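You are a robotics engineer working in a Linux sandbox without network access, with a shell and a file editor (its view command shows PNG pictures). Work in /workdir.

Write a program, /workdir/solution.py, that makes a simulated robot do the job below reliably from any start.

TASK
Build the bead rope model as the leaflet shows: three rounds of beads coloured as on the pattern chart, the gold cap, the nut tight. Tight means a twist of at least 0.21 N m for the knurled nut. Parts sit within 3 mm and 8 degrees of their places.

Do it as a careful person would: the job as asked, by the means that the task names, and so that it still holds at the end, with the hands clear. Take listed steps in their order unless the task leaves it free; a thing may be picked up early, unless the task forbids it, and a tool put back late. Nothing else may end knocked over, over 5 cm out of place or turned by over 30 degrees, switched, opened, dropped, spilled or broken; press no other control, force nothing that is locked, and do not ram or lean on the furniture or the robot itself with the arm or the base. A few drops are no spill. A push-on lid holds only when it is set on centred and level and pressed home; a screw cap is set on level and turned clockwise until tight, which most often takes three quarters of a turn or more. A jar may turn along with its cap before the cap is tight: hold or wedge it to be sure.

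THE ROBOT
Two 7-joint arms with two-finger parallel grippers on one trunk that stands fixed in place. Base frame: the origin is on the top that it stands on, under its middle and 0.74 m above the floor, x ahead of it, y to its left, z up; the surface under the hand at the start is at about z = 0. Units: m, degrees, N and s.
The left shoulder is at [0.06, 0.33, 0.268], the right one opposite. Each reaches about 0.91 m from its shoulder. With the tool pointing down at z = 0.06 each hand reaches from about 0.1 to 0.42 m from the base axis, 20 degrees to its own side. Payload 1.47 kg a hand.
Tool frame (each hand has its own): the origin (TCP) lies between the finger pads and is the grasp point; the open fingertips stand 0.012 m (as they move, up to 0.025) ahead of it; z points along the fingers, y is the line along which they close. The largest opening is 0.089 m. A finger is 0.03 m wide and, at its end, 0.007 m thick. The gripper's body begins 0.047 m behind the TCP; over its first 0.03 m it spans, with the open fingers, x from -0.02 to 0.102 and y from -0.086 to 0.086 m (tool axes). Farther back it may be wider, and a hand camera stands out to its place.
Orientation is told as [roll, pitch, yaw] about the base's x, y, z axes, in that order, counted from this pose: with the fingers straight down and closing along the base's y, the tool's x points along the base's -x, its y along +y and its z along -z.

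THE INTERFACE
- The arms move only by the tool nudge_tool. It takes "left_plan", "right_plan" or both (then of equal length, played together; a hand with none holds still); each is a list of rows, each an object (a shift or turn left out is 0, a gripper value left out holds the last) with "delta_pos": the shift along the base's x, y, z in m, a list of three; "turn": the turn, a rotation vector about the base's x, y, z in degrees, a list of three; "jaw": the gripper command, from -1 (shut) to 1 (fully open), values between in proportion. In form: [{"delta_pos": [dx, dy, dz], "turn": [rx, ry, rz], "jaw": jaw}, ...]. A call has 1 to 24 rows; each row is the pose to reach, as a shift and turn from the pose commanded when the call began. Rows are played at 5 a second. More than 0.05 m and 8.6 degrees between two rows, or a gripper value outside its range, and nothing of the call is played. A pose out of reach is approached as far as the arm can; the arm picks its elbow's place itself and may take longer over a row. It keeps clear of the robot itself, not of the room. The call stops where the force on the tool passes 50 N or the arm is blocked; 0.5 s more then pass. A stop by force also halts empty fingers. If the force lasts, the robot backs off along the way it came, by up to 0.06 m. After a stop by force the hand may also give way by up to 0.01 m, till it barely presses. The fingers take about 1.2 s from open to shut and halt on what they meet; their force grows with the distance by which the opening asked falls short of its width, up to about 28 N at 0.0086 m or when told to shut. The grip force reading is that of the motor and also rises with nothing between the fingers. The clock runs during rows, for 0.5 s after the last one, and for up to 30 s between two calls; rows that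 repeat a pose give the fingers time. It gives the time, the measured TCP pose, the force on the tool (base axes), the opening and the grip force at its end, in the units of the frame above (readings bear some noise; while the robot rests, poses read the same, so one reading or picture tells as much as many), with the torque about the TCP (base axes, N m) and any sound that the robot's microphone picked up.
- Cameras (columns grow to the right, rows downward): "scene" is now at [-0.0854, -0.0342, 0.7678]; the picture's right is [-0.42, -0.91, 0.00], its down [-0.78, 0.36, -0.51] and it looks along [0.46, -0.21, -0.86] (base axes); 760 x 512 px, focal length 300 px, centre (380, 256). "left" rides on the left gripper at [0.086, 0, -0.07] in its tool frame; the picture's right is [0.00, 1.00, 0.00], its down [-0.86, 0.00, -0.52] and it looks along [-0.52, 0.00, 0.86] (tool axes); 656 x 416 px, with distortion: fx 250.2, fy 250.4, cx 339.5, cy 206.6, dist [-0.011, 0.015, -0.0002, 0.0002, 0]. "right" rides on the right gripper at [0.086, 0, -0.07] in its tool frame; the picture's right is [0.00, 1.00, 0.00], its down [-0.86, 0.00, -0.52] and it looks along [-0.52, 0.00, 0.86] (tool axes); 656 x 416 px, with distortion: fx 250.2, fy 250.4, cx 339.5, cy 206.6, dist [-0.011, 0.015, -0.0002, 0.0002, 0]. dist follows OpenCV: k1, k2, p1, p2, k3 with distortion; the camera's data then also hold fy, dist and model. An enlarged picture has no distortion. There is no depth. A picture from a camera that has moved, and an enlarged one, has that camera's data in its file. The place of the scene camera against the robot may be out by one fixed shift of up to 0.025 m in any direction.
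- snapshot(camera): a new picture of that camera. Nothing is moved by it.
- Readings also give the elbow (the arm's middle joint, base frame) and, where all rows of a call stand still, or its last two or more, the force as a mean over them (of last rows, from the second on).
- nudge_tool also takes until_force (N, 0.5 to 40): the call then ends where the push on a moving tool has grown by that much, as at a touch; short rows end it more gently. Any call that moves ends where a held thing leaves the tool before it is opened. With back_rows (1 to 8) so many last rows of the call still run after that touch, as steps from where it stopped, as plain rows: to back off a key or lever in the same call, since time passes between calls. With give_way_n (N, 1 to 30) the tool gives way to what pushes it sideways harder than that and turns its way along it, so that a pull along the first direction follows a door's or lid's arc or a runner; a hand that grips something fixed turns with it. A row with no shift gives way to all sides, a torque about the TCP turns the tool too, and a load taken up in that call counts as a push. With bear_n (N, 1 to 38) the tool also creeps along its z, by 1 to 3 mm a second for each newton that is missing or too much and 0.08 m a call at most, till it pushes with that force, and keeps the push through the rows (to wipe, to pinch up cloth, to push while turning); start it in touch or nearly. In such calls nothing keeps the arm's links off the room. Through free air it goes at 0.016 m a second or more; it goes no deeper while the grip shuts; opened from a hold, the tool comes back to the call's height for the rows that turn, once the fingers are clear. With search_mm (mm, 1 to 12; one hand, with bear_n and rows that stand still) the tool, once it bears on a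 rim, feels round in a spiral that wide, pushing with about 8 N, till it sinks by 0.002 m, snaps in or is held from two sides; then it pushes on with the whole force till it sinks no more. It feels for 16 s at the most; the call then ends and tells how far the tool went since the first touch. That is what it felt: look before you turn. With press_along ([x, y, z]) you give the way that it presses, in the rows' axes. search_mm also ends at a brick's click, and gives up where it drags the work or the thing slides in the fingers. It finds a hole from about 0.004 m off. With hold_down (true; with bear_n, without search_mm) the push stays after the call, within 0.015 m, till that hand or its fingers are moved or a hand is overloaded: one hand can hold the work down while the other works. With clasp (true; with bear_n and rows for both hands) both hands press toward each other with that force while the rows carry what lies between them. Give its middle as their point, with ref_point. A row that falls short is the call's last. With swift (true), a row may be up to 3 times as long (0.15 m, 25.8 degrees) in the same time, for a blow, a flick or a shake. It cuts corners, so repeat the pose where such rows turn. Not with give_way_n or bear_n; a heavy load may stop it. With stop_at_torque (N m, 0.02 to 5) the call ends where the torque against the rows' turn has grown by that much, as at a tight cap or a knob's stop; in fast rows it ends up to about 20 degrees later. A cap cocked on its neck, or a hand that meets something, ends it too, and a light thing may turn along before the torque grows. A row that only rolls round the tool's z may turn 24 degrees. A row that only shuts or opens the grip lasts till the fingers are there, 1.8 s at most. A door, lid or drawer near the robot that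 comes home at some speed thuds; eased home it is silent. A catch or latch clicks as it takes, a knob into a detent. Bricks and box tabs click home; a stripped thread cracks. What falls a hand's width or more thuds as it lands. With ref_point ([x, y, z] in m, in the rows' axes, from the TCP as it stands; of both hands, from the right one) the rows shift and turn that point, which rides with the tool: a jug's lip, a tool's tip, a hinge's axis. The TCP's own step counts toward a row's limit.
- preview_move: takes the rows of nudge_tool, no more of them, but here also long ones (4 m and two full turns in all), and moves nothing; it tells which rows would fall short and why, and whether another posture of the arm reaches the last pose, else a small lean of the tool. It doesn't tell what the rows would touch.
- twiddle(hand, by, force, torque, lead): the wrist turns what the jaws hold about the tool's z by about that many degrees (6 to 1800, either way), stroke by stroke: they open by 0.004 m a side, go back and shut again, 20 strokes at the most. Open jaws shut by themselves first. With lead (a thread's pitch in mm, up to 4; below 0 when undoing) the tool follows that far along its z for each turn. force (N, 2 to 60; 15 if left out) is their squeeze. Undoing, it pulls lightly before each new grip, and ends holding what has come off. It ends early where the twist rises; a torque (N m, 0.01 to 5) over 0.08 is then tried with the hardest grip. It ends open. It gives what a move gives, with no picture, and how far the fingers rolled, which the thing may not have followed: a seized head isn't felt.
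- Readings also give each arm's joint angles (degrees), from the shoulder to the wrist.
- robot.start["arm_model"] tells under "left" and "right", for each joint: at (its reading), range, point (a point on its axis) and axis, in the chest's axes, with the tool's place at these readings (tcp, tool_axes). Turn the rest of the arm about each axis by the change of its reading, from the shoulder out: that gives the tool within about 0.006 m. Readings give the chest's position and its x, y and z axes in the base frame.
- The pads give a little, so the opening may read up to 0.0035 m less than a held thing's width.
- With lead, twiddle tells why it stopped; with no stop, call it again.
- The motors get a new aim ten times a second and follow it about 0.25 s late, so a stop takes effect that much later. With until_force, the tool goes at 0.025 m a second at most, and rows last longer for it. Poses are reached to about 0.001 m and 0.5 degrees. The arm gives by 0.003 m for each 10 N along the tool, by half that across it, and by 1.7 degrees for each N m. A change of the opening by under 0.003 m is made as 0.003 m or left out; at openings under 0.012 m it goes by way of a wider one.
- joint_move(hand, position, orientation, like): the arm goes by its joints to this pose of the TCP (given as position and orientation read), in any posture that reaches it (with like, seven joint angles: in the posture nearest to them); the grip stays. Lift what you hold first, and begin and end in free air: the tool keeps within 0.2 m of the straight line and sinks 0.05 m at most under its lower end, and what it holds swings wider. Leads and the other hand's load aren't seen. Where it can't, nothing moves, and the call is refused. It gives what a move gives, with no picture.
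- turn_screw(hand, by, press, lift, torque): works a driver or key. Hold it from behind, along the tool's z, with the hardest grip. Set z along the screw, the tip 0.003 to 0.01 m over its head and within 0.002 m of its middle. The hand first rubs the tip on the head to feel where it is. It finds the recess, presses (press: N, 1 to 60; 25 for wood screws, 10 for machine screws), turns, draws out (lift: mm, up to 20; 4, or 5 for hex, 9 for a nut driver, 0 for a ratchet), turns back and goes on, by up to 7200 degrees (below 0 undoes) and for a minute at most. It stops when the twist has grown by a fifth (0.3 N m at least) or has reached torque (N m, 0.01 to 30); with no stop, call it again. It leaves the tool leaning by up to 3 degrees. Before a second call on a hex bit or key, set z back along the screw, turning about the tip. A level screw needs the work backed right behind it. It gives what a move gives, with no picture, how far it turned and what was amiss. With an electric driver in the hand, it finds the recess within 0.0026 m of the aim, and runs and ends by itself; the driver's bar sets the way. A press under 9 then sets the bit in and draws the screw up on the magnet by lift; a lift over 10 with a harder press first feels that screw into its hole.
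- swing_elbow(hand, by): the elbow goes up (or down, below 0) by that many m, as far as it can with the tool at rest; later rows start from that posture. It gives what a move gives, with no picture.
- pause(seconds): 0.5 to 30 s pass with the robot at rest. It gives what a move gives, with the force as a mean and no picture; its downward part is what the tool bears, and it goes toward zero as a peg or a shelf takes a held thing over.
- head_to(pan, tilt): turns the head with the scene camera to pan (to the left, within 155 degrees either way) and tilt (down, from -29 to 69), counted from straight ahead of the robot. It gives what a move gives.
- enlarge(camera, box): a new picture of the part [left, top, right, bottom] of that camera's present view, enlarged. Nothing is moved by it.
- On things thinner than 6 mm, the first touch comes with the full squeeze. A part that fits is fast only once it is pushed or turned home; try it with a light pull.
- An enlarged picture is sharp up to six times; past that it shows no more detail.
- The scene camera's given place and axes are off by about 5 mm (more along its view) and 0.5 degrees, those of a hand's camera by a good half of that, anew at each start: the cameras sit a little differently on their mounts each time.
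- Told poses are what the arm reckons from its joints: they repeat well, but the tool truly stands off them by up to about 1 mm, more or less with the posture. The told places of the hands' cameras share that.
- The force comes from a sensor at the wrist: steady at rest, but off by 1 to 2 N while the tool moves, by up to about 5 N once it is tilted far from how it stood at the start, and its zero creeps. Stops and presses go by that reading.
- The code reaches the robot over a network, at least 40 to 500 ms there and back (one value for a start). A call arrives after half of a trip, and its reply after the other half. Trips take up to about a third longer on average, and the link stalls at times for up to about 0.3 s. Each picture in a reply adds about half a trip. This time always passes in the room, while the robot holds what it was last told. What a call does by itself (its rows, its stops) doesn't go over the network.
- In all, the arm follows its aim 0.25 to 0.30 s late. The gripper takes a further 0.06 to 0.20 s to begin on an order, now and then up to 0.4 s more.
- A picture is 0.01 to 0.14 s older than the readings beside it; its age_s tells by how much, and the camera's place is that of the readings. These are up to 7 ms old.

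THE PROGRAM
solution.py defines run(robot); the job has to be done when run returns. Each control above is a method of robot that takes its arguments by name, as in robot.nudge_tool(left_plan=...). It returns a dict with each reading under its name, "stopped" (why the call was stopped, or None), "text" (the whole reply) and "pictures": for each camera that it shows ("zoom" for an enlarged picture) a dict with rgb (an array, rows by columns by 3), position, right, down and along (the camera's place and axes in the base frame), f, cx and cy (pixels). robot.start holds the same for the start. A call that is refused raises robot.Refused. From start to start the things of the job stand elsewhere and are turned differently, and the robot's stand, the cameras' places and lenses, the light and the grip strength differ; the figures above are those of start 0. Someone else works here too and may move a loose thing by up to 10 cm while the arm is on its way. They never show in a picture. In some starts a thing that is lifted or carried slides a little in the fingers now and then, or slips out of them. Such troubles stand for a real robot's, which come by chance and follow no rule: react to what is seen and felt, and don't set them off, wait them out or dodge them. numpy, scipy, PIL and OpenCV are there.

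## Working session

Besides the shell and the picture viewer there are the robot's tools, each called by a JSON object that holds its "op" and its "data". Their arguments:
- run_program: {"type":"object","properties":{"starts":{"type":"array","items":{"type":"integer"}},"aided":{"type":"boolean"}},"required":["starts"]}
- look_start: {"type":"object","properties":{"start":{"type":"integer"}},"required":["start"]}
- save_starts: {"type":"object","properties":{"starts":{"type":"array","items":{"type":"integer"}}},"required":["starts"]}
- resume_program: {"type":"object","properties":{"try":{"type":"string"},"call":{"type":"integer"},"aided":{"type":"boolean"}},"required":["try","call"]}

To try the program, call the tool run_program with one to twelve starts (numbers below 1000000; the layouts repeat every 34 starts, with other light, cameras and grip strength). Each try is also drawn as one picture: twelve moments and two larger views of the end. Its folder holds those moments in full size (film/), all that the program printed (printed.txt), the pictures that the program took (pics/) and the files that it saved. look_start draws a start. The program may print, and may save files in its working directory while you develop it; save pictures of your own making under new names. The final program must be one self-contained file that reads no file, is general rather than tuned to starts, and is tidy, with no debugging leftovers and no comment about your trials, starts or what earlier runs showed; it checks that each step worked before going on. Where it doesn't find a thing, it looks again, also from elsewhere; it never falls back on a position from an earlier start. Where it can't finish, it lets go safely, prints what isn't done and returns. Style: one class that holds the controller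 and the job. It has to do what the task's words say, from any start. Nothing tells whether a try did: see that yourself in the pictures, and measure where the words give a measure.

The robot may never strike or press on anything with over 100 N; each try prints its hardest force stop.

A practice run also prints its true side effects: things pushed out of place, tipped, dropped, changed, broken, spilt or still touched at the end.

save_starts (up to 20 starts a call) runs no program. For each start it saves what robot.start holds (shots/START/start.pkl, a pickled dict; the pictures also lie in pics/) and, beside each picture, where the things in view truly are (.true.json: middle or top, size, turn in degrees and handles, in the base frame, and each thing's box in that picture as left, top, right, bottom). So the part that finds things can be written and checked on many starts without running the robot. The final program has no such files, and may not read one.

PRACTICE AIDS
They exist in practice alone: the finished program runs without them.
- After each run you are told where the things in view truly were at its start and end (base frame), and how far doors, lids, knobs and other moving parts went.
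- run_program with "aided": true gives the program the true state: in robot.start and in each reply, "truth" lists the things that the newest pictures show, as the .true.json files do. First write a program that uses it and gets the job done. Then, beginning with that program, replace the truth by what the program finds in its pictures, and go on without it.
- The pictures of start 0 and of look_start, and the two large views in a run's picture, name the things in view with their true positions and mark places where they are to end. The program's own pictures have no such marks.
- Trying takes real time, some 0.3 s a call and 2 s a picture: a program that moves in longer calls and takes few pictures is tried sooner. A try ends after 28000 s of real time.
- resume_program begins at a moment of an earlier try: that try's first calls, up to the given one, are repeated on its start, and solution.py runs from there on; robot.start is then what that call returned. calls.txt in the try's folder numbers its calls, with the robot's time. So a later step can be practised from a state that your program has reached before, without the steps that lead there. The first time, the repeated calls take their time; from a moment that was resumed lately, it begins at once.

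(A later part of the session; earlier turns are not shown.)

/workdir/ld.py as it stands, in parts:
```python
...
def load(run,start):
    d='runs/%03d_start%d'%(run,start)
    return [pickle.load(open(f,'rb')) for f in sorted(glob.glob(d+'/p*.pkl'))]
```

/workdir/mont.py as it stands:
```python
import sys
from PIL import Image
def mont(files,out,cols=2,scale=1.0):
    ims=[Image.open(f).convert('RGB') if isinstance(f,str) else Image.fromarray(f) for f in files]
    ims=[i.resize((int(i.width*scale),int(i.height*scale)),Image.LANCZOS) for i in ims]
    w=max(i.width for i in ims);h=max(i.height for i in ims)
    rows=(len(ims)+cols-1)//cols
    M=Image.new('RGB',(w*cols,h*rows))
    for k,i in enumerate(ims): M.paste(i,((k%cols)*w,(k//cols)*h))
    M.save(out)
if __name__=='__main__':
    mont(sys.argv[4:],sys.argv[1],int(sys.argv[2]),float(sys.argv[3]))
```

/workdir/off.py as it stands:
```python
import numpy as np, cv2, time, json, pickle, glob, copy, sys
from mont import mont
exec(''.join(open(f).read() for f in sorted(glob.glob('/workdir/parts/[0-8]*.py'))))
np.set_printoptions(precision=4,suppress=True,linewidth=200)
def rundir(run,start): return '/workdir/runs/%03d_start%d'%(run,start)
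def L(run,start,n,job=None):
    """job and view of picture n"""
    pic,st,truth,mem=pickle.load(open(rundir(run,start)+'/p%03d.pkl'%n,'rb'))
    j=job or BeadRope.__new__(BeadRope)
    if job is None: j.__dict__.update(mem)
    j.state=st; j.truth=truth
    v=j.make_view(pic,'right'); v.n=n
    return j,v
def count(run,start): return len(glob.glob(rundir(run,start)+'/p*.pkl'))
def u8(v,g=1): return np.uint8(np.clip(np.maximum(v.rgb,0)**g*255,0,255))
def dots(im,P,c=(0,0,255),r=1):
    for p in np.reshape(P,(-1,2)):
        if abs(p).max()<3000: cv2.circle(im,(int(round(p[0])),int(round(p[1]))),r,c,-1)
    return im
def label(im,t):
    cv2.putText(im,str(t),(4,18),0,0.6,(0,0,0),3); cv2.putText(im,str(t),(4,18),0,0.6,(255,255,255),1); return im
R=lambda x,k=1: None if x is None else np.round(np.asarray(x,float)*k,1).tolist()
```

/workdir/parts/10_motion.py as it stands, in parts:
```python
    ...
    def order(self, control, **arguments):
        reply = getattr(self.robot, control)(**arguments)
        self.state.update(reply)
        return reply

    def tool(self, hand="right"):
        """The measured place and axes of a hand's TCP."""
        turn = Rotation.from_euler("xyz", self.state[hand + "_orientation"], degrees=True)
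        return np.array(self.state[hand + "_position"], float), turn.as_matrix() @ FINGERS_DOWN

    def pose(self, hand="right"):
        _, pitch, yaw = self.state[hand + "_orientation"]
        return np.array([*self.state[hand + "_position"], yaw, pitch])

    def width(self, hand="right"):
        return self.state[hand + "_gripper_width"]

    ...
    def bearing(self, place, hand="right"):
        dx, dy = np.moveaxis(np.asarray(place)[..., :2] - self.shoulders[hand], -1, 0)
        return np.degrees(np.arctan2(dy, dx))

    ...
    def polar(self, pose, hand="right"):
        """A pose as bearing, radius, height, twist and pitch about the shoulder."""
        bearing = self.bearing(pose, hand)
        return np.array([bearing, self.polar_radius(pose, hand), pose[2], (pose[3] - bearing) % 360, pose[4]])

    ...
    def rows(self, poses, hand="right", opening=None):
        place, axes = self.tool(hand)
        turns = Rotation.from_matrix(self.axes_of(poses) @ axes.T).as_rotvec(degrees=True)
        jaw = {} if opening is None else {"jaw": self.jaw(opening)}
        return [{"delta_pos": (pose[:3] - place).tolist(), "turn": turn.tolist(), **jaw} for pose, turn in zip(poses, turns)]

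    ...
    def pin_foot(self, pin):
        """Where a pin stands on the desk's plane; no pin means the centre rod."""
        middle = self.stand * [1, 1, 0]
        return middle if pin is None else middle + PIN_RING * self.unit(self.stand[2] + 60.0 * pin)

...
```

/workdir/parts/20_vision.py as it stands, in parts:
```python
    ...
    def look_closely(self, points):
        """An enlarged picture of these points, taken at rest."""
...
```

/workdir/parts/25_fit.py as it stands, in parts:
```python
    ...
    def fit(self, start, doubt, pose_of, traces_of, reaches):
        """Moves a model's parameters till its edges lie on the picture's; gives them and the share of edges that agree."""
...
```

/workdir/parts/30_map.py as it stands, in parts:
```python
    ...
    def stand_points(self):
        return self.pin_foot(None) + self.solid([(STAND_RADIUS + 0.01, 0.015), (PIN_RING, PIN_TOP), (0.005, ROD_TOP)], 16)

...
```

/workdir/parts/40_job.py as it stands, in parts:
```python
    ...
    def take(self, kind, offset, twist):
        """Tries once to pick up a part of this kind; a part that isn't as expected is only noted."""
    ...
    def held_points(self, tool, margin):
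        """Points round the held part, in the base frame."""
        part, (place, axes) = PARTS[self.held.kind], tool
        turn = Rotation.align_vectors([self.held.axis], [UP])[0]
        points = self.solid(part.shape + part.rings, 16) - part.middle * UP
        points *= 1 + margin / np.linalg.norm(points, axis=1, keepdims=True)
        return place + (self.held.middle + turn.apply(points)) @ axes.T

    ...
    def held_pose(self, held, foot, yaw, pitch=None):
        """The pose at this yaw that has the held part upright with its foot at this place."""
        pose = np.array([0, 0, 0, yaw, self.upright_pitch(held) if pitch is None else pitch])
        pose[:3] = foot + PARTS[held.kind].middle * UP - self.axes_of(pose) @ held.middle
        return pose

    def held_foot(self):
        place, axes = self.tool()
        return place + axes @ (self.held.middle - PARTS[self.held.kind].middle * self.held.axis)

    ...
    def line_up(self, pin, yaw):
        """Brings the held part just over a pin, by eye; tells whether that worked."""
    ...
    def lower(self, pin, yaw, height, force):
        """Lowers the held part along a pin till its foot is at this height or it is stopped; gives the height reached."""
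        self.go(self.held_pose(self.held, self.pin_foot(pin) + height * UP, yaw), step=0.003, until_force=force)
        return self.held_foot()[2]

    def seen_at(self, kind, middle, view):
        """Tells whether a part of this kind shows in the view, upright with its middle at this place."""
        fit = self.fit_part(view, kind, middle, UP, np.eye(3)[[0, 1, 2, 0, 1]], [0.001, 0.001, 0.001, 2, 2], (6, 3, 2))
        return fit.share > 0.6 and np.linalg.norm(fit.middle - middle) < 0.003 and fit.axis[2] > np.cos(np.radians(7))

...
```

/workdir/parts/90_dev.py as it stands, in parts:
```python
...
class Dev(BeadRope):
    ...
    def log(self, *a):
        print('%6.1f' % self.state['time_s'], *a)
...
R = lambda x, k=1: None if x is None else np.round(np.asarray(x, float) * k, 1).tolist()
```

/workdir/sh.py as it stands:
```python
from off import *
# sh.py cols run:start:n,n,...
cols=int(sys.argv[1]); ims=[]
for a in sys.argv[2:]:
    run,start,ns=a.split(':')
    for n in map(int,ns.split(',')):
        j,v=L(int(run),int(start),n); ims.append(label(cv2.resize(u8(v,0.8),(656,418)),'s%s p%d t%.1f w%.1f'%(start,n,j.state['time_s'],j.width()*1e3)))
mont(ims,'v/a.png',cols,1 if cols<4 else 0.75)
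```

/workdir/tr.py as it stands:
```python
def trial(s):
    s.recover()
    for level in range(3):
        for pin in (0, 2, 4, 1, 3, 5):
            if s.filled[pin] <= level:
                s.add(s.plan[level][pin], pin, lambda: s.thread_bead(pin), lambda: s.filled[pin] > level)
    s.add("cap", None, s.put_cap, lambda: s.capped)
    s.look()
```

View /workdir/runs/016_start13/film.png

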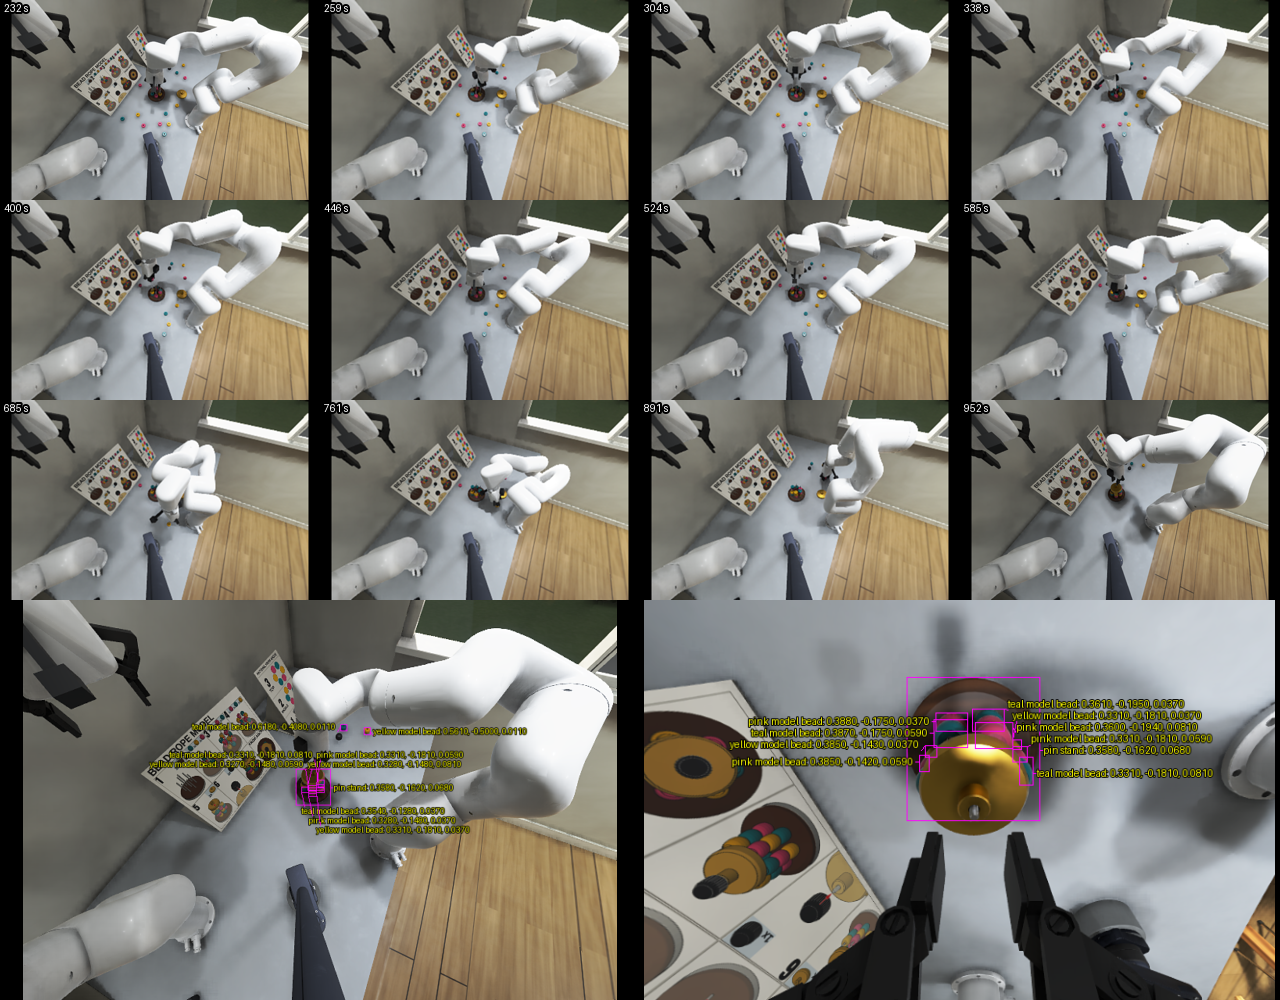

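```bash
cd /workdir; grep "plan_grip\|is_seated\|Trying\|REPLY\|look_round" runs/011_start13/printed.txt | cut -c1-170 | head -60; rm -f v/a.png; python3 sh.py 3 16:13:1,7,27,29,45,51
```

```text
  43.0 c32 p15 look_round (20, [357.5, -161.3, -24.3])
  43.0 c33 p15 plan_grip ('pink', [406.0, -328.3], [120.7, 0.0], [0.39, 0.19, 0.09], np.float64(-0.005))
  78.6 c60 p21 is_seated (np.True_, 0, 0, (0.8153846153846154, array([ 0.8449, -0.6949, -0.1872]), np.float64(0.9375)))
  78.6 c63 p21 plan_grip ('teal', [509.5, -332.0], [239.5, 0.0], [0.19, 0.19, 0.09], np.float64(-0.005))
 112.0 c90 p27 is_seated (np.True_, 2, 0, (0.8153846153846154, array([-0.0098,  0.7037, -0.5769]), np.float64(0.875)))
 112.0 c91 p27 plan_grip ('yellow', [485.2, -204.7], [20.2, 0.0], [0.19, 0.19, 0.09], np.float64(-0.005))
 150.6 c121 p33 is_seated (np.True_, 4, 0, (0.9, array([ 0.2772, -0.5253,  0.1464]), np.float64(0.9375)))
 150.6 c122 p33 plan_grip ('yellow', [382.4, -12.2], [140.4, 0.0], [0.19, 0.19, 0.09], np.float64(-0.005))
 184.9 c149 p39 is_seated (np.True_, 1, 0, (0.8538461538461538, array([1.1185, 0.1628, 0.3223]), np.float64(0.875)))
 184.9 c150 p39 plan_grip ('pink', [560.3, -179.5], [299.5, 0.0], [0.19, 0.19, 0.09], np.float64(-0.005))
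 191.9 c157 p42 plan_grip ('pink', [560.6, -177.7], [281.5, -15.0], [0.19, 0.19, 0.09], np.float64(-0.005))
 197.7 c164 p45 plan_grip ('pink', [561.5, -179.2], [299.5, 0.0], [0.19, 0.19, 0.09], np.float64(-0.005))
 232.1 c193 p51 is_seated (np.True_, 3, 0, (0.8692307692307693, array([-0.289 ,  0.1181,  0.195 ]), np.float64(0.9375)))
 232.1 c205 p51 plan_grip ('teal', [250.1, 131.7], [90.6, 0.0], [0.19, 0.19, 0.09], np.float64(-0.005))
 270.1 c233 p57 is_seated (np.True_, 5, 0, (0.7692307692307693, array([ 0.5135, -1.1465,  0.1191]), np.float64(0.875)))
 270.1 c238 p57 plan_grip ('teal', [500.1, -404.8], [120.6, 0.0], [0.19, 0.19, 0.09], np.float64(-0.005))
 304.8 c266 p63 is_seated (np.True_, 0, 1, (0.7153846153846154, array([-0.6245, -0.2998, -0.7148]), np.float64(0.9375)))
 304.8 c267 p63 plan_grip ('yellow', [241.4, 21.1], [239.4, 0.0], [0.19, 0.19, 0.09], np.float64(-0.005))
 342.4 c297 p69 is_seated (np.True_, 2, 1, (0.7307692307692307, array([-0.041 ,  1.7353,  0.0282]), np.float64(0.875)))
 342.4 c300 p69 plan_grip ('pink', [151.7, 7.6], [20.3, 0.0], [0.19, 0.19, 0.09], np.float64(-0.005))
 381.5 c331 p75 is_seated (np.True_, 4, 1, (0.6846153846153846, array([ 0.2554, -0.7723, -0.0896]), np.float64(0.875)))
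 381.5 c333 p75 plan_grip ('pink', [122.9, -100.4], [150.6, 0.0], [0.19, 0.19, 0.09], np.float64(-0.005))
 420.1 c363 p81 is_seated (np.True_, 1, 1, (0.7769230769230769, array([ 0.2791,  1.2805, -0.7169]), np.float64(0.6875)))
 420.1 c369 p81 plan_grip ('teal', [619.9, -406.0], [299.6, 0.0], [0.19, 0.19, 0.09], np.float64(-0.005))
 454.5 c395 p87 is_seated (np.True_, 3, 1, (0.676923076923077, array([ 0.4075,  0.398 , -0.1918]), np.float64(0.9375)))
 454.5 c397 p87 plan_grip ('yellow', [560.7, -501.1], [219.7, 0.0], [0.19, 0.19, 0.09], np.float64(-0.005))
 491.4 c425 p93 is_seated (np.True_, 5, 1, (0.7769230769230769, array([-0.4202, -1.3826, -0.0176]), np.float64(0.875)))
 491.4 c431 p93 plan_grip ('yellow', [99.9, -156.1], [149.8, -10.0], [0.19, 0.19, 0.09], np.float64(-0.005))
 525.9 c456 p99 is_seated (np.True_, 0, 2, (0.7522935779816514, array([-0.8788,  0.3552, -1.833 ]), np.float64(0.8125)))
 525.9 c457 p99 plan_grip ('pink', [421.9, -445.2], [239.4, 0.0], [0.19, 0.19, 0.09], np.float64(-0.005))
 557.9 c481 p105 is_seated (np.True_, 2, 2, (0.8153846153846154, array([ 0.032 ,  0.2924, -0.3497]), np.float64(1.0)))
 557.9 c486 p105 plan_grip ('teal', [179.5, -166.2], [140.9, 0.0], [0.19, 0.19, 0.09], np.float64(-0.005))
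 568.0 REPLY nudge_tool None | right_position: [0.1833, -0.1651, 0.0403] / right_orientation: [-0.2, 0.2, -166.3] / right_wrist_force: [1.0, 0.2, 0.4] / right_ft_torque: 
 570.1 c502 p108 plan_grip ('teal', [178.2, -166.3], [170.2, 0.0], [0.19, 0.19, 0.09], np.float64(-0.005))
 608.3 c532 p114 is_seated (np.True_, 4, 2, (0.7923076923076923, array([-0.1099, -0.411 , -0.7645]), np.float64(1.0)))
 608.3 c533 p114 plan_grip NONE
Trying the teal part again: no teal part was found within reach
 609.7 c536 p115 plan_grip NONE
Trying the teal part again: no teal part was found within reach
 611.1 c539 p116 plan_grip NONE
Trying the teal part again: no teal part was found within reach
 612.5 c542 p117 plan_grip NONE
Trying the teal part again: no teal part was found within reach
 613.9 c545 p118 plan_grip NONE
Trying the teal part again: no teal part was found within reach
 615.4 c548 p119 plan_grip NONE
Trying the teal part again: no teal part was found within reach
 616.8 c551 p120 plan_grip NONE
Trying the teal part again: no teal part was found within reach
 618.2 c554 p121 plan_grip NONE
Trying the teal part again: no teal part was found within reach
 619.5 c557 p122 plan_grip NONE
Trying the teal part again: no teal part was found within reach
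 620.9 c560 p123 plan_grip NONE
Trying the teal part again: no teal part was found within reach
 622.3 c563 p124 plan_grip NONE
Trying the teal part again: no teal part was found within reach
 623.7 c566 p125 plan_grip NONE
Trying the teal part again: no teal part was found within reach
 625.1 c569 p126 plan_grip NONE
```

View /workdir/v/a.png

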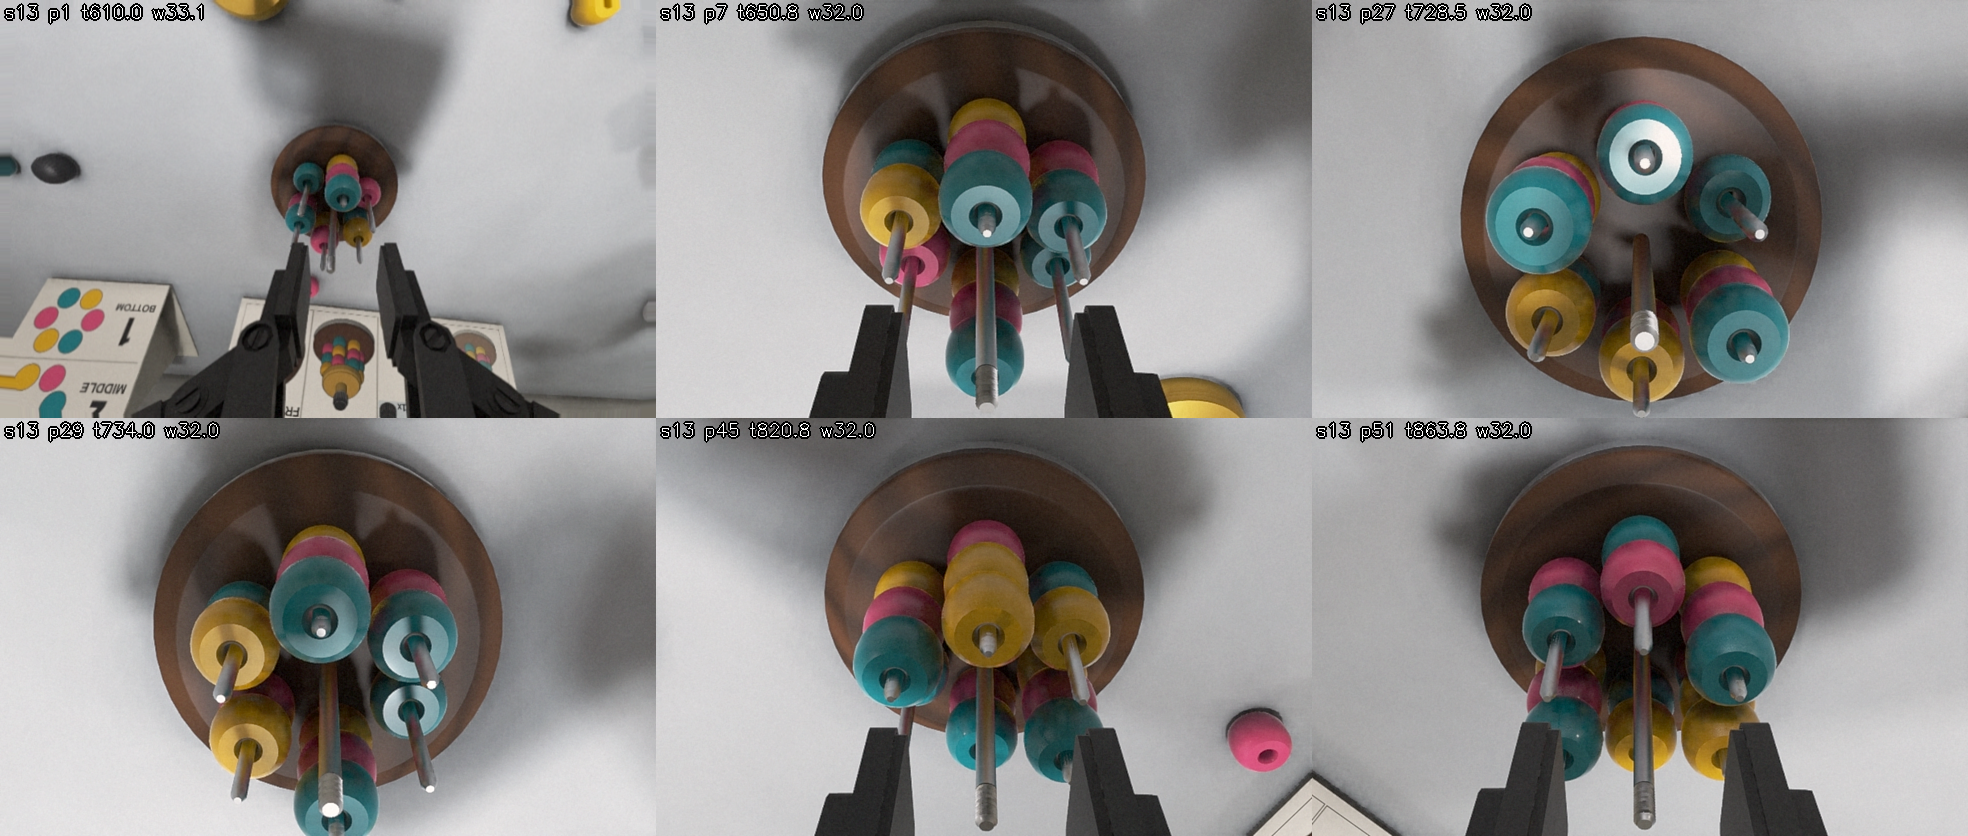

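```bash
cd /workdir; grep "REPLY" runs/016_start13/printed.txt | cut -c30-900 | sed 's/right_wrist_force.*right_finger_force: [0-9.]*//' ; python3 - <<'EOF'
import pickle
for n in (12,16,20,24,35,39):
    _,st,_,_=pickle.load(open('/workdir/runs/016_start13/p%03d.pkl'%n,'rb')); print(n,st['right_position'],st['right_orientation'],st['right_joint angles'],st['right_elbow'])
m=pickle.load(open('/workdir/runs/016_start13/end.mem','rb')); print(m['arm']['range'])
EOF
```

```text
| right_position: [0.0986, -0.1553, 0.091] / right_orientation: [0.1, 9.9, 47.2] /  / right hand out of reach, approached as far as the arm can: row 1 (row 1: the arm would meet the robot's body; short by 0.03 m and 0.0 degrees) / right joints allow a turn about the tool's z of: [0.0, -80.0]
| right_position: [0.0997, -0.1565, 0.0915] / right_orientation: [0.0, -10.2, -82.7] /  / right hand out of reach, approached as far as the arm can: row 1 (row 1: the arm would meet the robot's body; short by 0.03 m and 0.0 degrees) / right joints allow a turn about the tool's z of: [0.0, -220.0]
| right_position: [0.0984, -0.1572, 0.0919] / right_orientation: [-0.1, -9.8, -112.5] /  / right hand out of reach, approached as far as the arm can: row 1 (row 1: the arm would meet the robot's body; short by 0.031 m and 0.0 degrees) / right joints allow a turn about the tool's z of: [0.0, -240.0]
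| right_position: [0.2083, -0.2673, 0.0718] / right_orientation: [-0.2, -20.0, -97.8] /  / right hand out of reach, approached as far as the arm can: row 1 (row 1: the arm would meet the robot's body; short by 0.01 m and 0.0 degrees) / right joints allow a turn about the tool's z of: [0.0, -140.0]
| right_position: [0.2075, -0.2672, 0.1344] / right_orientation: [0.5, -20.1, -97.9] /  / right hand out of reach, approached as far as the arm can: row 4 (row 4: the arm would meet the robot's body; short by 0.016 m and 0.0 degrees) / right joints allow a turn about the tool's z of: [0.0, -30.0]
ed in row 13 (right hand): the force on the tool changed by as much as was asked; the commanded pose now lies on the row's line, as far along as the tool got | right_position: [0.5142, -0.2724, 0.0315] / right_orientation: [0.2, -20.3, -172.6] /  / right joints allow a turn about the tool's z of: [210.0, -210.0] / stopped in row 13 (right hand): the force on the tool changed by as much as was asked; the commanded pose now lies on the row's line, as far along as the tool got
ed in row 18 (right hand): the force on the tool changed by as much as was asked; the commanded pose now lies on the row's line, as far along as the tool got | right_position: [0.3573, -0.1613, 0.1396] / right_orientation: [-0.3, -0.2, 119.6] /  / right joints allow a turn about the tool's z of: [130.0, -310.0] / stopped in row 18 (right hand): the force on the tool changed by as much as was asked; the commanded pose now lies on the row's line, as far along as the tool got
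12 [0.0987, -0.1553, 0.091] [0.1, 9.9, 47.2] [-41.2, 105.1, 108.5, 168.2, -64.5, 109.9, -96.8] [0.3089, -0.4822, 0.2081]
16 [0.0997, -0.1565, 0.0915] [0.0, -10.2, -82.7] [-35.7, 91.3, 112.6, 168.1, -61.9, 104.1, 37.1] [0.3272, -0.4621, 0.281]
20 [0.0984, -0.1572, 0.0919] [0.0, -9.8, -112.5] [-39.5, 96.8, 110.7, 168.1, -62.1, 105.3, 63.7] [0.317, -0.479, 0.2518]
24 [0.0996, -0.1575, 0.0915] [-0.1, 9.9, 107.3] [-74.6, 49.1, 150.8, 174.7, -28.2, 63.6, 175.4] [0.1352, -0.5081, 0.4951]
35 [0.2082, -0.2677, 0.0917] [-0.1, -20.0, -97.8] [-80.5, 77.9, 117.6, 169.2, -58.0, 102.8, 7.8] [0.1521, -0.5998, 0.3528]
39 [0.2091, -0.2661, 0.0913] [-0.3, -19.8, -126.8] [-75.5, 96.7, 109.1, 163.1, -60.5, 117.6, 39.5] [0.1807, -0.6009, 0.251]
[[-175.0, 175.0], [-116.0, 118.0], [-175.0, 175.0], [-3.0, 181.0], [-175.0, 175.0], [-95.0, 178.0], [-175.0, 175.0]]
```

```bash
cd /workdir; python3 - <<'EOF'
from off import *
for n in list(range(1,14))+[25,32,33,40,43,46,49,56,62,65]:
    _,st,_,_=pickle.load(open('/workdir/runs/016_start13/p%03d.pkl'%n,'rb')); print(n,st['time_s'],st['right_position'],st['right_orientation'],st['right_joint angles'],st['right_elbow'])
EOF
sed -n 533,580p runs/016_start13/calls.txt | tr '\n' ';'
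```

```text
1 610.0 [0.3281, -0.1842, 0.1902] [-0.2, -0.4, 50.7] [-127.8, 33.5, 158.0, 151.6, -13.9, 60.2, 169.8] [0.0009, -0.4381, 0.539]
2 615.4 [0.1167, -0.0659, 0.1901] [-0.1, -0.2, 118.4] [-60.9, 49.1, 143.3, 155.7, -28.8, 69.5, 165.5] [0.182, -0.4841, 0.4919]
3 617.2 [0.0504, -0.1054, 0.0893] [0.0, -0.1, 133.0] [-57.1, 46.5, 140.6, 173.5, -35.9, 51.5, 164.6] [0.1879, -0.467, 0.4991]
4 618.6 [0.0506, -0.1058, 0.0892] [0.0, -0.2, 133.0] [-57.3, 46.6, 140.6, 173.6, -35.9, 51.6, 164.5] [0.1882, -0.468, 0.499]
5 631.8 [0.3883, -0.1384, 0.1879] [0.2, 0.2, -144.1] [-64.8, 57.5, 111.6, 134.5, -52.9, 81.0, 37.2] [0.2051, -0.5241, 0.4419]
6 640.9 [0.3887, -0.1393, 0.1357] [0.0, -0.1, -144.4] [-63.6, 57.4, 103.6, 138.4, -58.2, 74.3, 38.6] [0.212, -0.5219, 0.4359]
7 650.8 [0.3873, -0.1395, 0.1804] [0.0, -0.2, -144.4] [-65.1, 57.0, 110.5, 135.2, -52.9, 79.8, 37.1] [0.204, -0.5231, 0.4427]
8 654.9 [0.3585, -0.1614, 0.2001] [0.1, -0.4, 154.9] [-80.7, 49.0, 121.3, 140.9, -41.5, 74.9, 90.4] [0.137, -0.5231, 0.481]
9 656.2 [0.3583, -0.1614, 0.2] [0.1, -0.4, 155.0] [-80.7, 49.0, 121.4, 140.9, -41.6, 74.9, 90.4] [0.137, -0.5231, 0.481]
10 665.7 [0.1188, -0.0663, 0.1899] [-0.2, 9.9, 47.4] [-19.8, 85.7, 120.9, 144.1, -51.7, 105.2, -95.8] [0.3481, -0.386, 0.317]
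11 667.8 [0.0984, -0.1556, 0.0911] [0.0, 9.9, 47.3] [-41.1, 105.0, 108.6, 168.2, -64.5, 109.9, -96.7] [0.3088, -0.4812, 0.2079]
12 669.1 [0.0987, -0.1553, 0.091] [0.1, 9.9, 47.2] [-41.2, 105.1, 108.5, 168.2, -64.5, 109.9, -96.8] [0.3089, -0.4822, 0.2081]
13 671.9 [0.0983, -0.1558, 0.1911] [0.1, 9.9, 47.2] [-32.1, 95.5, 131.3, 157.6, -42.1, 110.6, -93.4] [0.3311, -0.4529, 0.2749]
25 715.7 [0.3284, -0.1482, 0.1911] [0.1, 9.8, 155.4] [-82.8, 48.0, 130.2, 148.9, -47.0, 72.6, 100.4] [0.124, -0.5178, 0.4889]
32 743.6 [0.3116, -0.2298, 0.1894] [0.8, 19.8, -27.2] [-74.2, 97.2, 118.6, 140.6, -50.9, 109.4, -76.6] [0.184, -0.5999, 0.2559]
33 747.8 [0.3095, -0.2252, 0.1894] [-0.4, -19.6, -97.8] [-71.4, 58.8, 122.1, 143.1, -48.2, 101.4, -4.5] [0.177, -0.5402, 0.4441]
40 790.1 [0.5087, -0.2692, 0.1896] [0.1, -0.3, -43.2] [3.8, -0.9, 4.0, 124.6, -0.1, 56.0, -129.0] [0.1068, -0.323, 0.562]
43 804.6 [0.3225, -0.1465, 0.1893] [0.0, -0.2, -23.8] [18.7, -28.3, 15.4, 149.3, 8.3, 58.3, -128.2] [-0.0339, -0.3469, 0.5499]
46 833.3 [0.4816, -0.0686, 0.1898] [0.1, 0.1, 62.6] [25.3, 7.3, 6.8, 114.6, -1.0, 58.3, 149.9] [0.138, -0.2858, 0.5521]
49 847.5 [0.3618, -0.1994, 0.1895] [0.0, 0.0, 95.3] [28.9, -25.3, -5.2, 147.8, -2.6, 57.5, 110.3] [-0.0061, -0.3719, 0.555]
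56 884.6 [0.4188, -0.448, 0.1898] [0.1, 0.1, 12.0] [-20.6, -14.9, 2.2, 139.0, 0.7, 56.1, 149.1] [0.0381, -0.319, 0.565]
62 922.6 [0.3299, -0.3391, 0.1892] [0.1, 0.1, 168.1] [13.1, -40.5, -13.8, 157.1, -10.2, 62.9, 19.1] [-0.0849, -0.3769, 0.5237]
65 936.7 [0.3579, -0.1613, 0.2071] [0.0, 0.1, 119.6] [15.1, -24.3, 13.3, 143.4, 6.2, 60.4, 84.6] [-0.0139, -0.338, 0.5561]
533 609.2 s pause;534 610.0 s nudge_tool;535 610.1 s snapshot;536 611.7 s nudge_tool;537 614.1 s nudge_tool;538 615.4 s joint_move;539 615.5 s snapshot;540 615.8 s preview_move;541 617.2 s nudge_tool;542 617.3 s snapshot;543 618.6 s pause;544 618.7 s enlarge;545 620.0 s nudge_tool;546 622.3 s nudge_tool;547 623.9 s nudge_tool;548 625.0 s nudge_tool;549 626.5 s nudge_tool;550 629.8 s nudge_tool;551 630.7 s nudge_tool;552 631.8 s pause;553 631.9 s enlarge;554 632.9 s nudge_tool;555 635.7 s nudge_tool;556 636.7 s nudge_tool;557 637.8 s nudge_tool;558 638.8 s nudge_tool;559 639.8 s nudge_tool;560 640.9 s pause;561 641.0 s enlarge;562 642.2 s nudge_tool;563 643.2 s nudge_tool;564 644.3 s nudge_tool;565 645.3 s nudge_tool;566 647.2 s nudge_tool;567 648.4 s nudge_tool;568 649.6 s nudge_tool;569 650.8 s pause;570 650.9 s enlarge;571 651.8 s nudge_tool;572 654.1 s nudge_tool;573 654.9 s nudge_tool;574 655.0 s snapshot;575 656.2 s pause;576 656.3 s enlarge;577 658.0 s nudge_tool;578 661.9 s nudge_tool;579 665.7 s nudge_tool;580 665.8 s snapshot;
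```

```bash
cd /workdir; python3 - <<'EOF'
def sub(f, a, b):
    s=open(f).read(); assert a in s, (f,a); open(f,'w').write(s.replace(a,b,1))
j='parts/40_job.py'
sub(j,"np.linalg.norm(fit.middle - middle) < 0.003 and","np.linalg.norm(fit.middle - middle) < 0.004 and")
open('tr.py','w').write('''def trial(s):
    def st(tag, r=None):
        s.log(tag, R(s.held_foot() - s.pin_foot(None), 1e3) if s.held else s.pose(), 'tw %.0f' % s.polar(s.pose())[3], 'F', s.state['right_wrist_force'], 'T', s.state['right_ft_torque'], s.width(), r and r.get('stopped'), r and r.get('sound'))
    while s.held is None: s.take('nut', 0.0, 320.0)
    yaw = s.bearing(s.stand) + 325
    s.log('held', R(s.held.middle, 1e3))
    ok = s.line_up(None, yaw); st('lined %s' % ok)
    s.lower(None, yaw, 0.12, 4); s.order('pause', seconds=0.5); st('lowered'); s.look_closely(s.held_points(s.tool(), 0.03))
    for k in range(5):
        p = s.pose(); foot = s.held_foot()
        poses = np.array([s.held_pose(s.held, foot, p[3] - a, p[4]) for a in np.arange(6, 61, 6)])
        r = s.order('nudge_tool', right_plan=s.rows(poses), bear_n=6, stop_at_torque=0.1); st('turn', r)
        if r['stopped']: break
    s.look_closely(s.stand_points())
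''')
EOF
tail -2 runs/016_start13/calls.txt; python3 mkres.py 16 13 end tr.py
```

```text
830 952.1 s enlarge
831 952.4 s snapshot
```

{"op": "resume_program", "data": {"try": "016_start13", "call": 831, "aided": true}}

```text
start 13: the program ran to its end; ended at 1003 s after 37 calls; force stops 0; side effects: rm knob is still touched; picture: runs/017_start13/film.png
truly, at the start (base frame, m): pin stand middle [0.358, -0.162, 0.068], turned 35.0 degrees; pink model bead middle [0.406, -0.327, 0.011], turned 111.0 degrees; yellow model bead middle [0.208, -0.268, 0.011], turned 36.0 degrees; teal model bead middle [0.508, -0.334, 0.011], turned 19.0 degrees; pink model bead middle [0.152, 0.009, 0.011], turned -56.0 degrees; yellow model bead middle [0.099, -0.156, 0.011], turned -45.0 degrees; teal model bead middle [0.618, -0.408, 0.011], turned -112.0 degrees; teal model bead middle [0.5, -0.405, 0.011], turned -53.0 degrees; pink model bead middle [0.561, -0.179, 0.011], turned -26.0 degrees; yellow model bead middle [0.384, -0.012, 0.011], turned 7.0 degrees; teal model bead middle [0.179, -0.166, 0.011], turned 124.0 degrees; pink model bead middle [0.422, -0.446, 0.011], turned -3.0 degrees; yellow model bead middle [0.487, -0.206, 0.011], turned 37.0 degrees; yellow model bead middle [0.561, -0.5, 0.011], turned -154.0 degrees; teal model bead middle [0.252, 0.132, 0.011], turned -126.0 degrees; pink model bead middle [0.123, -0.099, 0.011], turned -102.0 degrees
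truly, at the end (base frame, m): pin stand middle [0.358, -0.162, 0.068], turned 35.0 degrees; pink model bead middle [0.387, -0.176, 0.037], turned 133.0 degrees; yellow model bead middle [0.328, -0.148, 0.081], turned 2.0 degrees; teal model bead middle [0.354, -0.129, 0.037], turned 66.0 degrees; pink model bead middle [0.331, -0.181, 0.059], turned -107.0 degrees; yellow model bead middle [0.327, -0.148, 0.059], turned 8.0 degrees; teal model bead middle [0.618, -0.408, 0.011], turned -112.0 degrees; teal model bead middle [0.387, -0.175, 0.059], turned -8.0 degrees; pink model bead middle [0.328, -0.148, 0.037], turned -18.0 degrees; yellow model bead middle [0.384, -0.143, 0.037], turned 41.0 degrees; teal model bead middle [0.331, -0.181, 0.081], turned -58.0 degrees; pink model bead middle [0.36, -0.195, 0.081], turned 95.0 degrees; yellow model bead middle [0.331, -0.181, 0.037], turned 47.0 degrees; yellow model bead middle [0.561, -0.5, 0.011], turned -154.0 degrees; teal model bead middle [0.361, -0.195, 0.037], turned 154.0 degrees; pink model bead middle [0.385, -0.142, 0.059], turned -121.0 degrees
 953.6 c1 p0 plan_grip ('nut', [571.2, -363.3], [320.0, 0.0], [0.2, 0.19], 0.0)
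 964.6 c10 p3 fit_resting (0.68, [0.0, -4.6], [-0.0, 0.0, 1.0])
 970.9 c14 p3 take (0.0296, [0.1, -0.0, 17.8])
 970.9 held [0.1, -0.0, 17.8]
 976.8 c19 p4 fit_held [0.97, [-1.9, 0.1, 19.3], [1.3, 0.3]]
 976.8 c19 p4 fit_stand [357.9, -161.3, -24.1]
 982.4 c25 p5 fit_held [0.84, [-1.7, 0.1, 19.2], [0.9, 0.6]]
 982.4 c25 p5 fit_stand [358.0, -161.4, -24.0]
 983.7 lined True [0.3, -0.3, 140.9] tw 325 F [0.8, 0.4, -0.4] T [-0.04, 0.09, 0.0] 0.0293 None None
 985.3 REPLY nudge_tool stopped in row 5 (right hand): the force on the tool changed by as much as was asked; the commanded pose now lies on the row's line, as far along as the tool got | right_position: [0.3584, -0.1616, 0.1604] / right_orientation: [0.4, 0.5, -5.7] / right_wrist_force: [3.4, -0.4, -0.4] / right_ft_torque: [0.0, 0.07, 0.0] / right_gripper_width: 0.0293 / right_finger_force: 28.1 / right joints allow a turn about the tool's z of: [360.0, -30.0] / stopped in row 5 (right hand): the force on the tool changed by as much as was asked; the commanded pose now lies on the row's line, as far along as the tool got
 985.3 c27 p5 lower (None, [120.0, 130.2], [3.4, -0.4, -0.4])
 986.5 lowered [2.0, -0.1, 130.2] tw 325 F [4.0, 1.5, -1.3] T [0.25, 0.05, -0.02] 0.0293 None None
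 991.2 turn [0.4, -2.3, 129.8] tw 265 F [-0.2, -3.4, 5.2] T [-0.04, 0.08, 0.03] 0.0293 None None
 993.8 turn [-1.9, -1.8, 129.6] tw 205 F [-4.4, -3.1, 5.3] T [-0.24, 0.1, 0.02] 0.0293 None None
 996.5 turn [-3.0, 0.1, 129.2] tw 145 F [-8.4, 2.6, 5.9] T [0.09, 0.24, 0.04] 0.0293 None None
 999.1 turn [-1.3, 2.1, 129.4] tw 85 F [-5.0, 6.3, 5.4] T [-0.06, 0.09, 0.03] 0.0293 None None
1001.7 turn [1.1, 2.0, 129.2] tw 25 F [1.3, 6.4, 5.0] T [0.03, 0.17, 0.03] 0.0293 None None
1002.8 END calls 37 [3, 3, 3, 3, 3, 3]
```

```bash
cd /workdir; rm -f v/a.png; python3 - <<'EOF'
from off import *
ims=[]
for n in range(3,8):
    j,v=L(17,13,n); print(n,[(t['name'],t['centre'],t.get('size')) for t in j.truth if 'bead' not in t['name']], j.state['right_position'],j.state['right_orientation'])
    ims.append(label(cv2.resize(u8(v,0.6),(656,418)),n))
mont(ims,'v/a.png',3,1)
EOF
```

```text
3 [('pin stand', [0.358, -0.162, 0.068], [0.136, 0.136, 0.135])] [0.571, -0.3637, 0.088] [0.0, 0.0, -44.0]
4 [('pin stand', [0.358, -0.162, 0.068], [0.136, 0.136, 0.135])] [0.3584, -0.1616, 0.1888] [0.1, -0.1, -5.6]
5 [('pin stand', [0.358, -0.162, 0.068], [0.136, 0.136, 0.135])] [0.3561, -0.1613, 0.1701] [0.4, 1.3, -5.1]
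6 [('pin stand', [0.358, -0.162, 0.068], [0.136, 0.136, 0.135])] [0.3584, -0.1617, 0.1604] [0.6, 0.6, -5.8]
7 [('pin stand', [0.358, -0.162, 0.068], [0.136, 0.136, 0.135])] [0.3582, -0.1609, 0.1594] [0.1, 0.4, 54.8]
```

View /workdir/v/a.png

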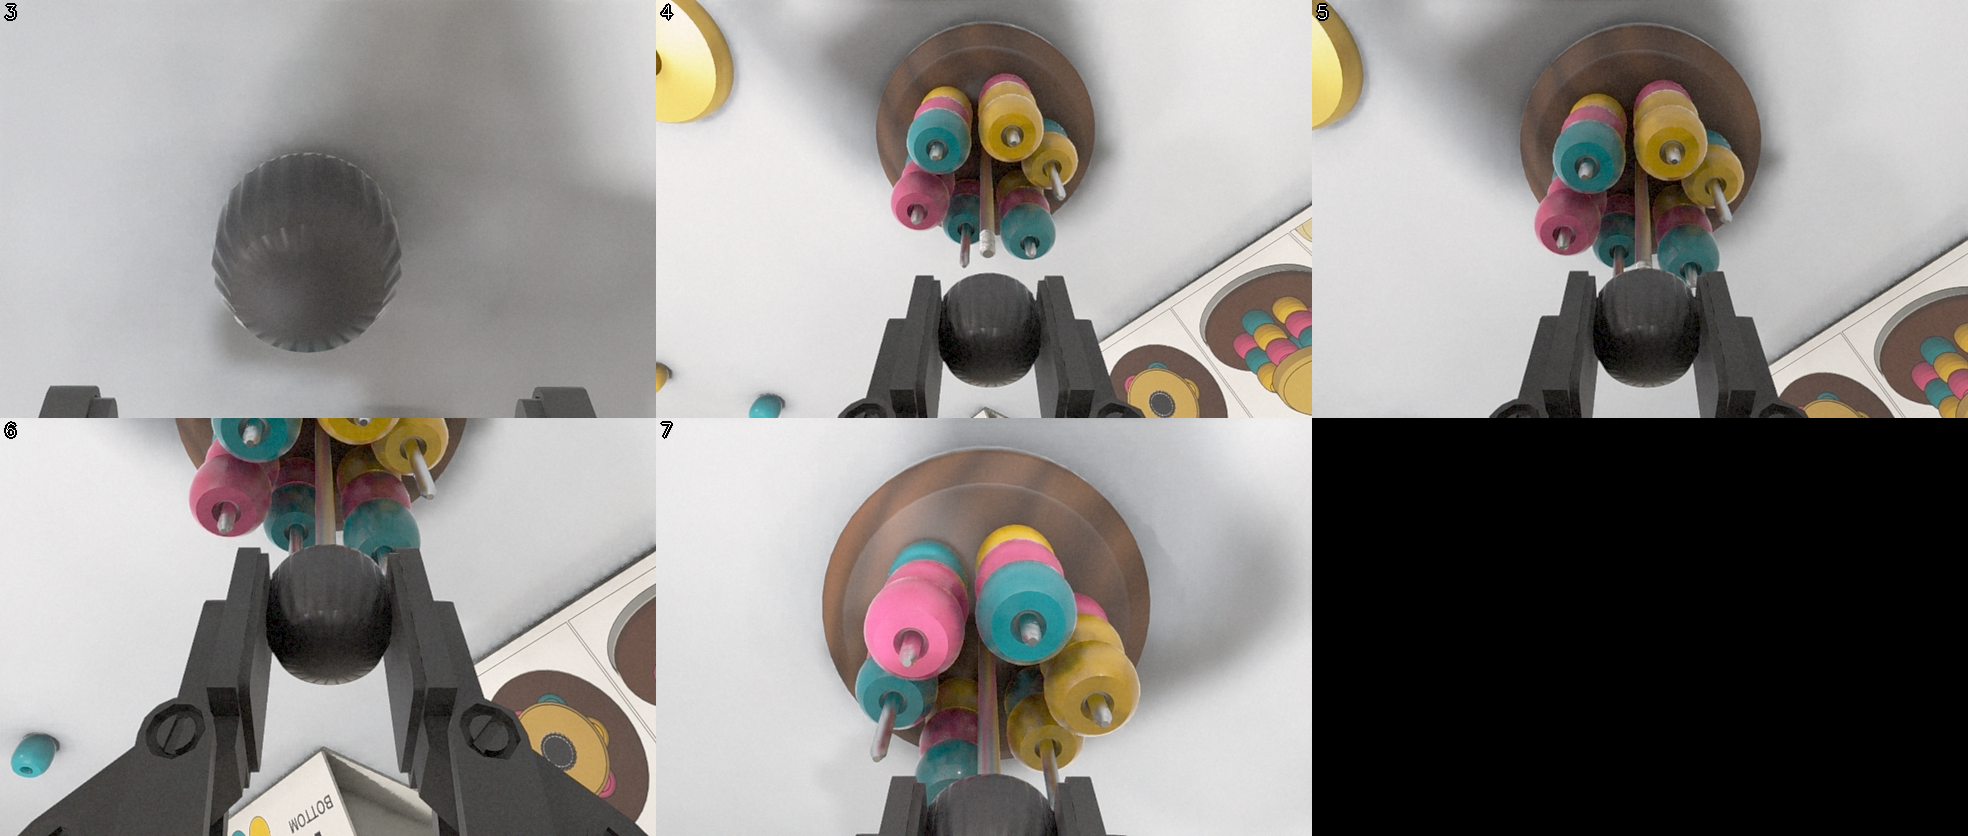

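```bash
cd /workdir; rm -f v/a.png; ls runs/017_start13 runs/017_start13/film; python3 - <<'EOF'
from off import *
ims=[]
for r,n in ((17,1),(17,2),(16,62),(16,64),(16,65),(16,66)):
    j,v=L(r,13,n)
    ims.append(label(cv2.resize(u8(v,0.8),(656,418)),(r,n)))
mont(ims,'v/a.png',3,1)
EOF
```

```text
runs/017_start13:
calls.txt
end.mem
film
film.png
p001.pkl
p002.pkl
p003.pkl
p004.pkl
p005.pkl
p006.pkl
p007.pkl
pics
printed.txt
solution.py

runs/017_start13/film:
00_608s.png
01_641s.png
02_678s.png
03_715s.png
04_753s.png
05_793s.png
06_793s.png
07_835s.png
08_881s.png
09_929s.png
10_979s.png
11_1003s.png
```

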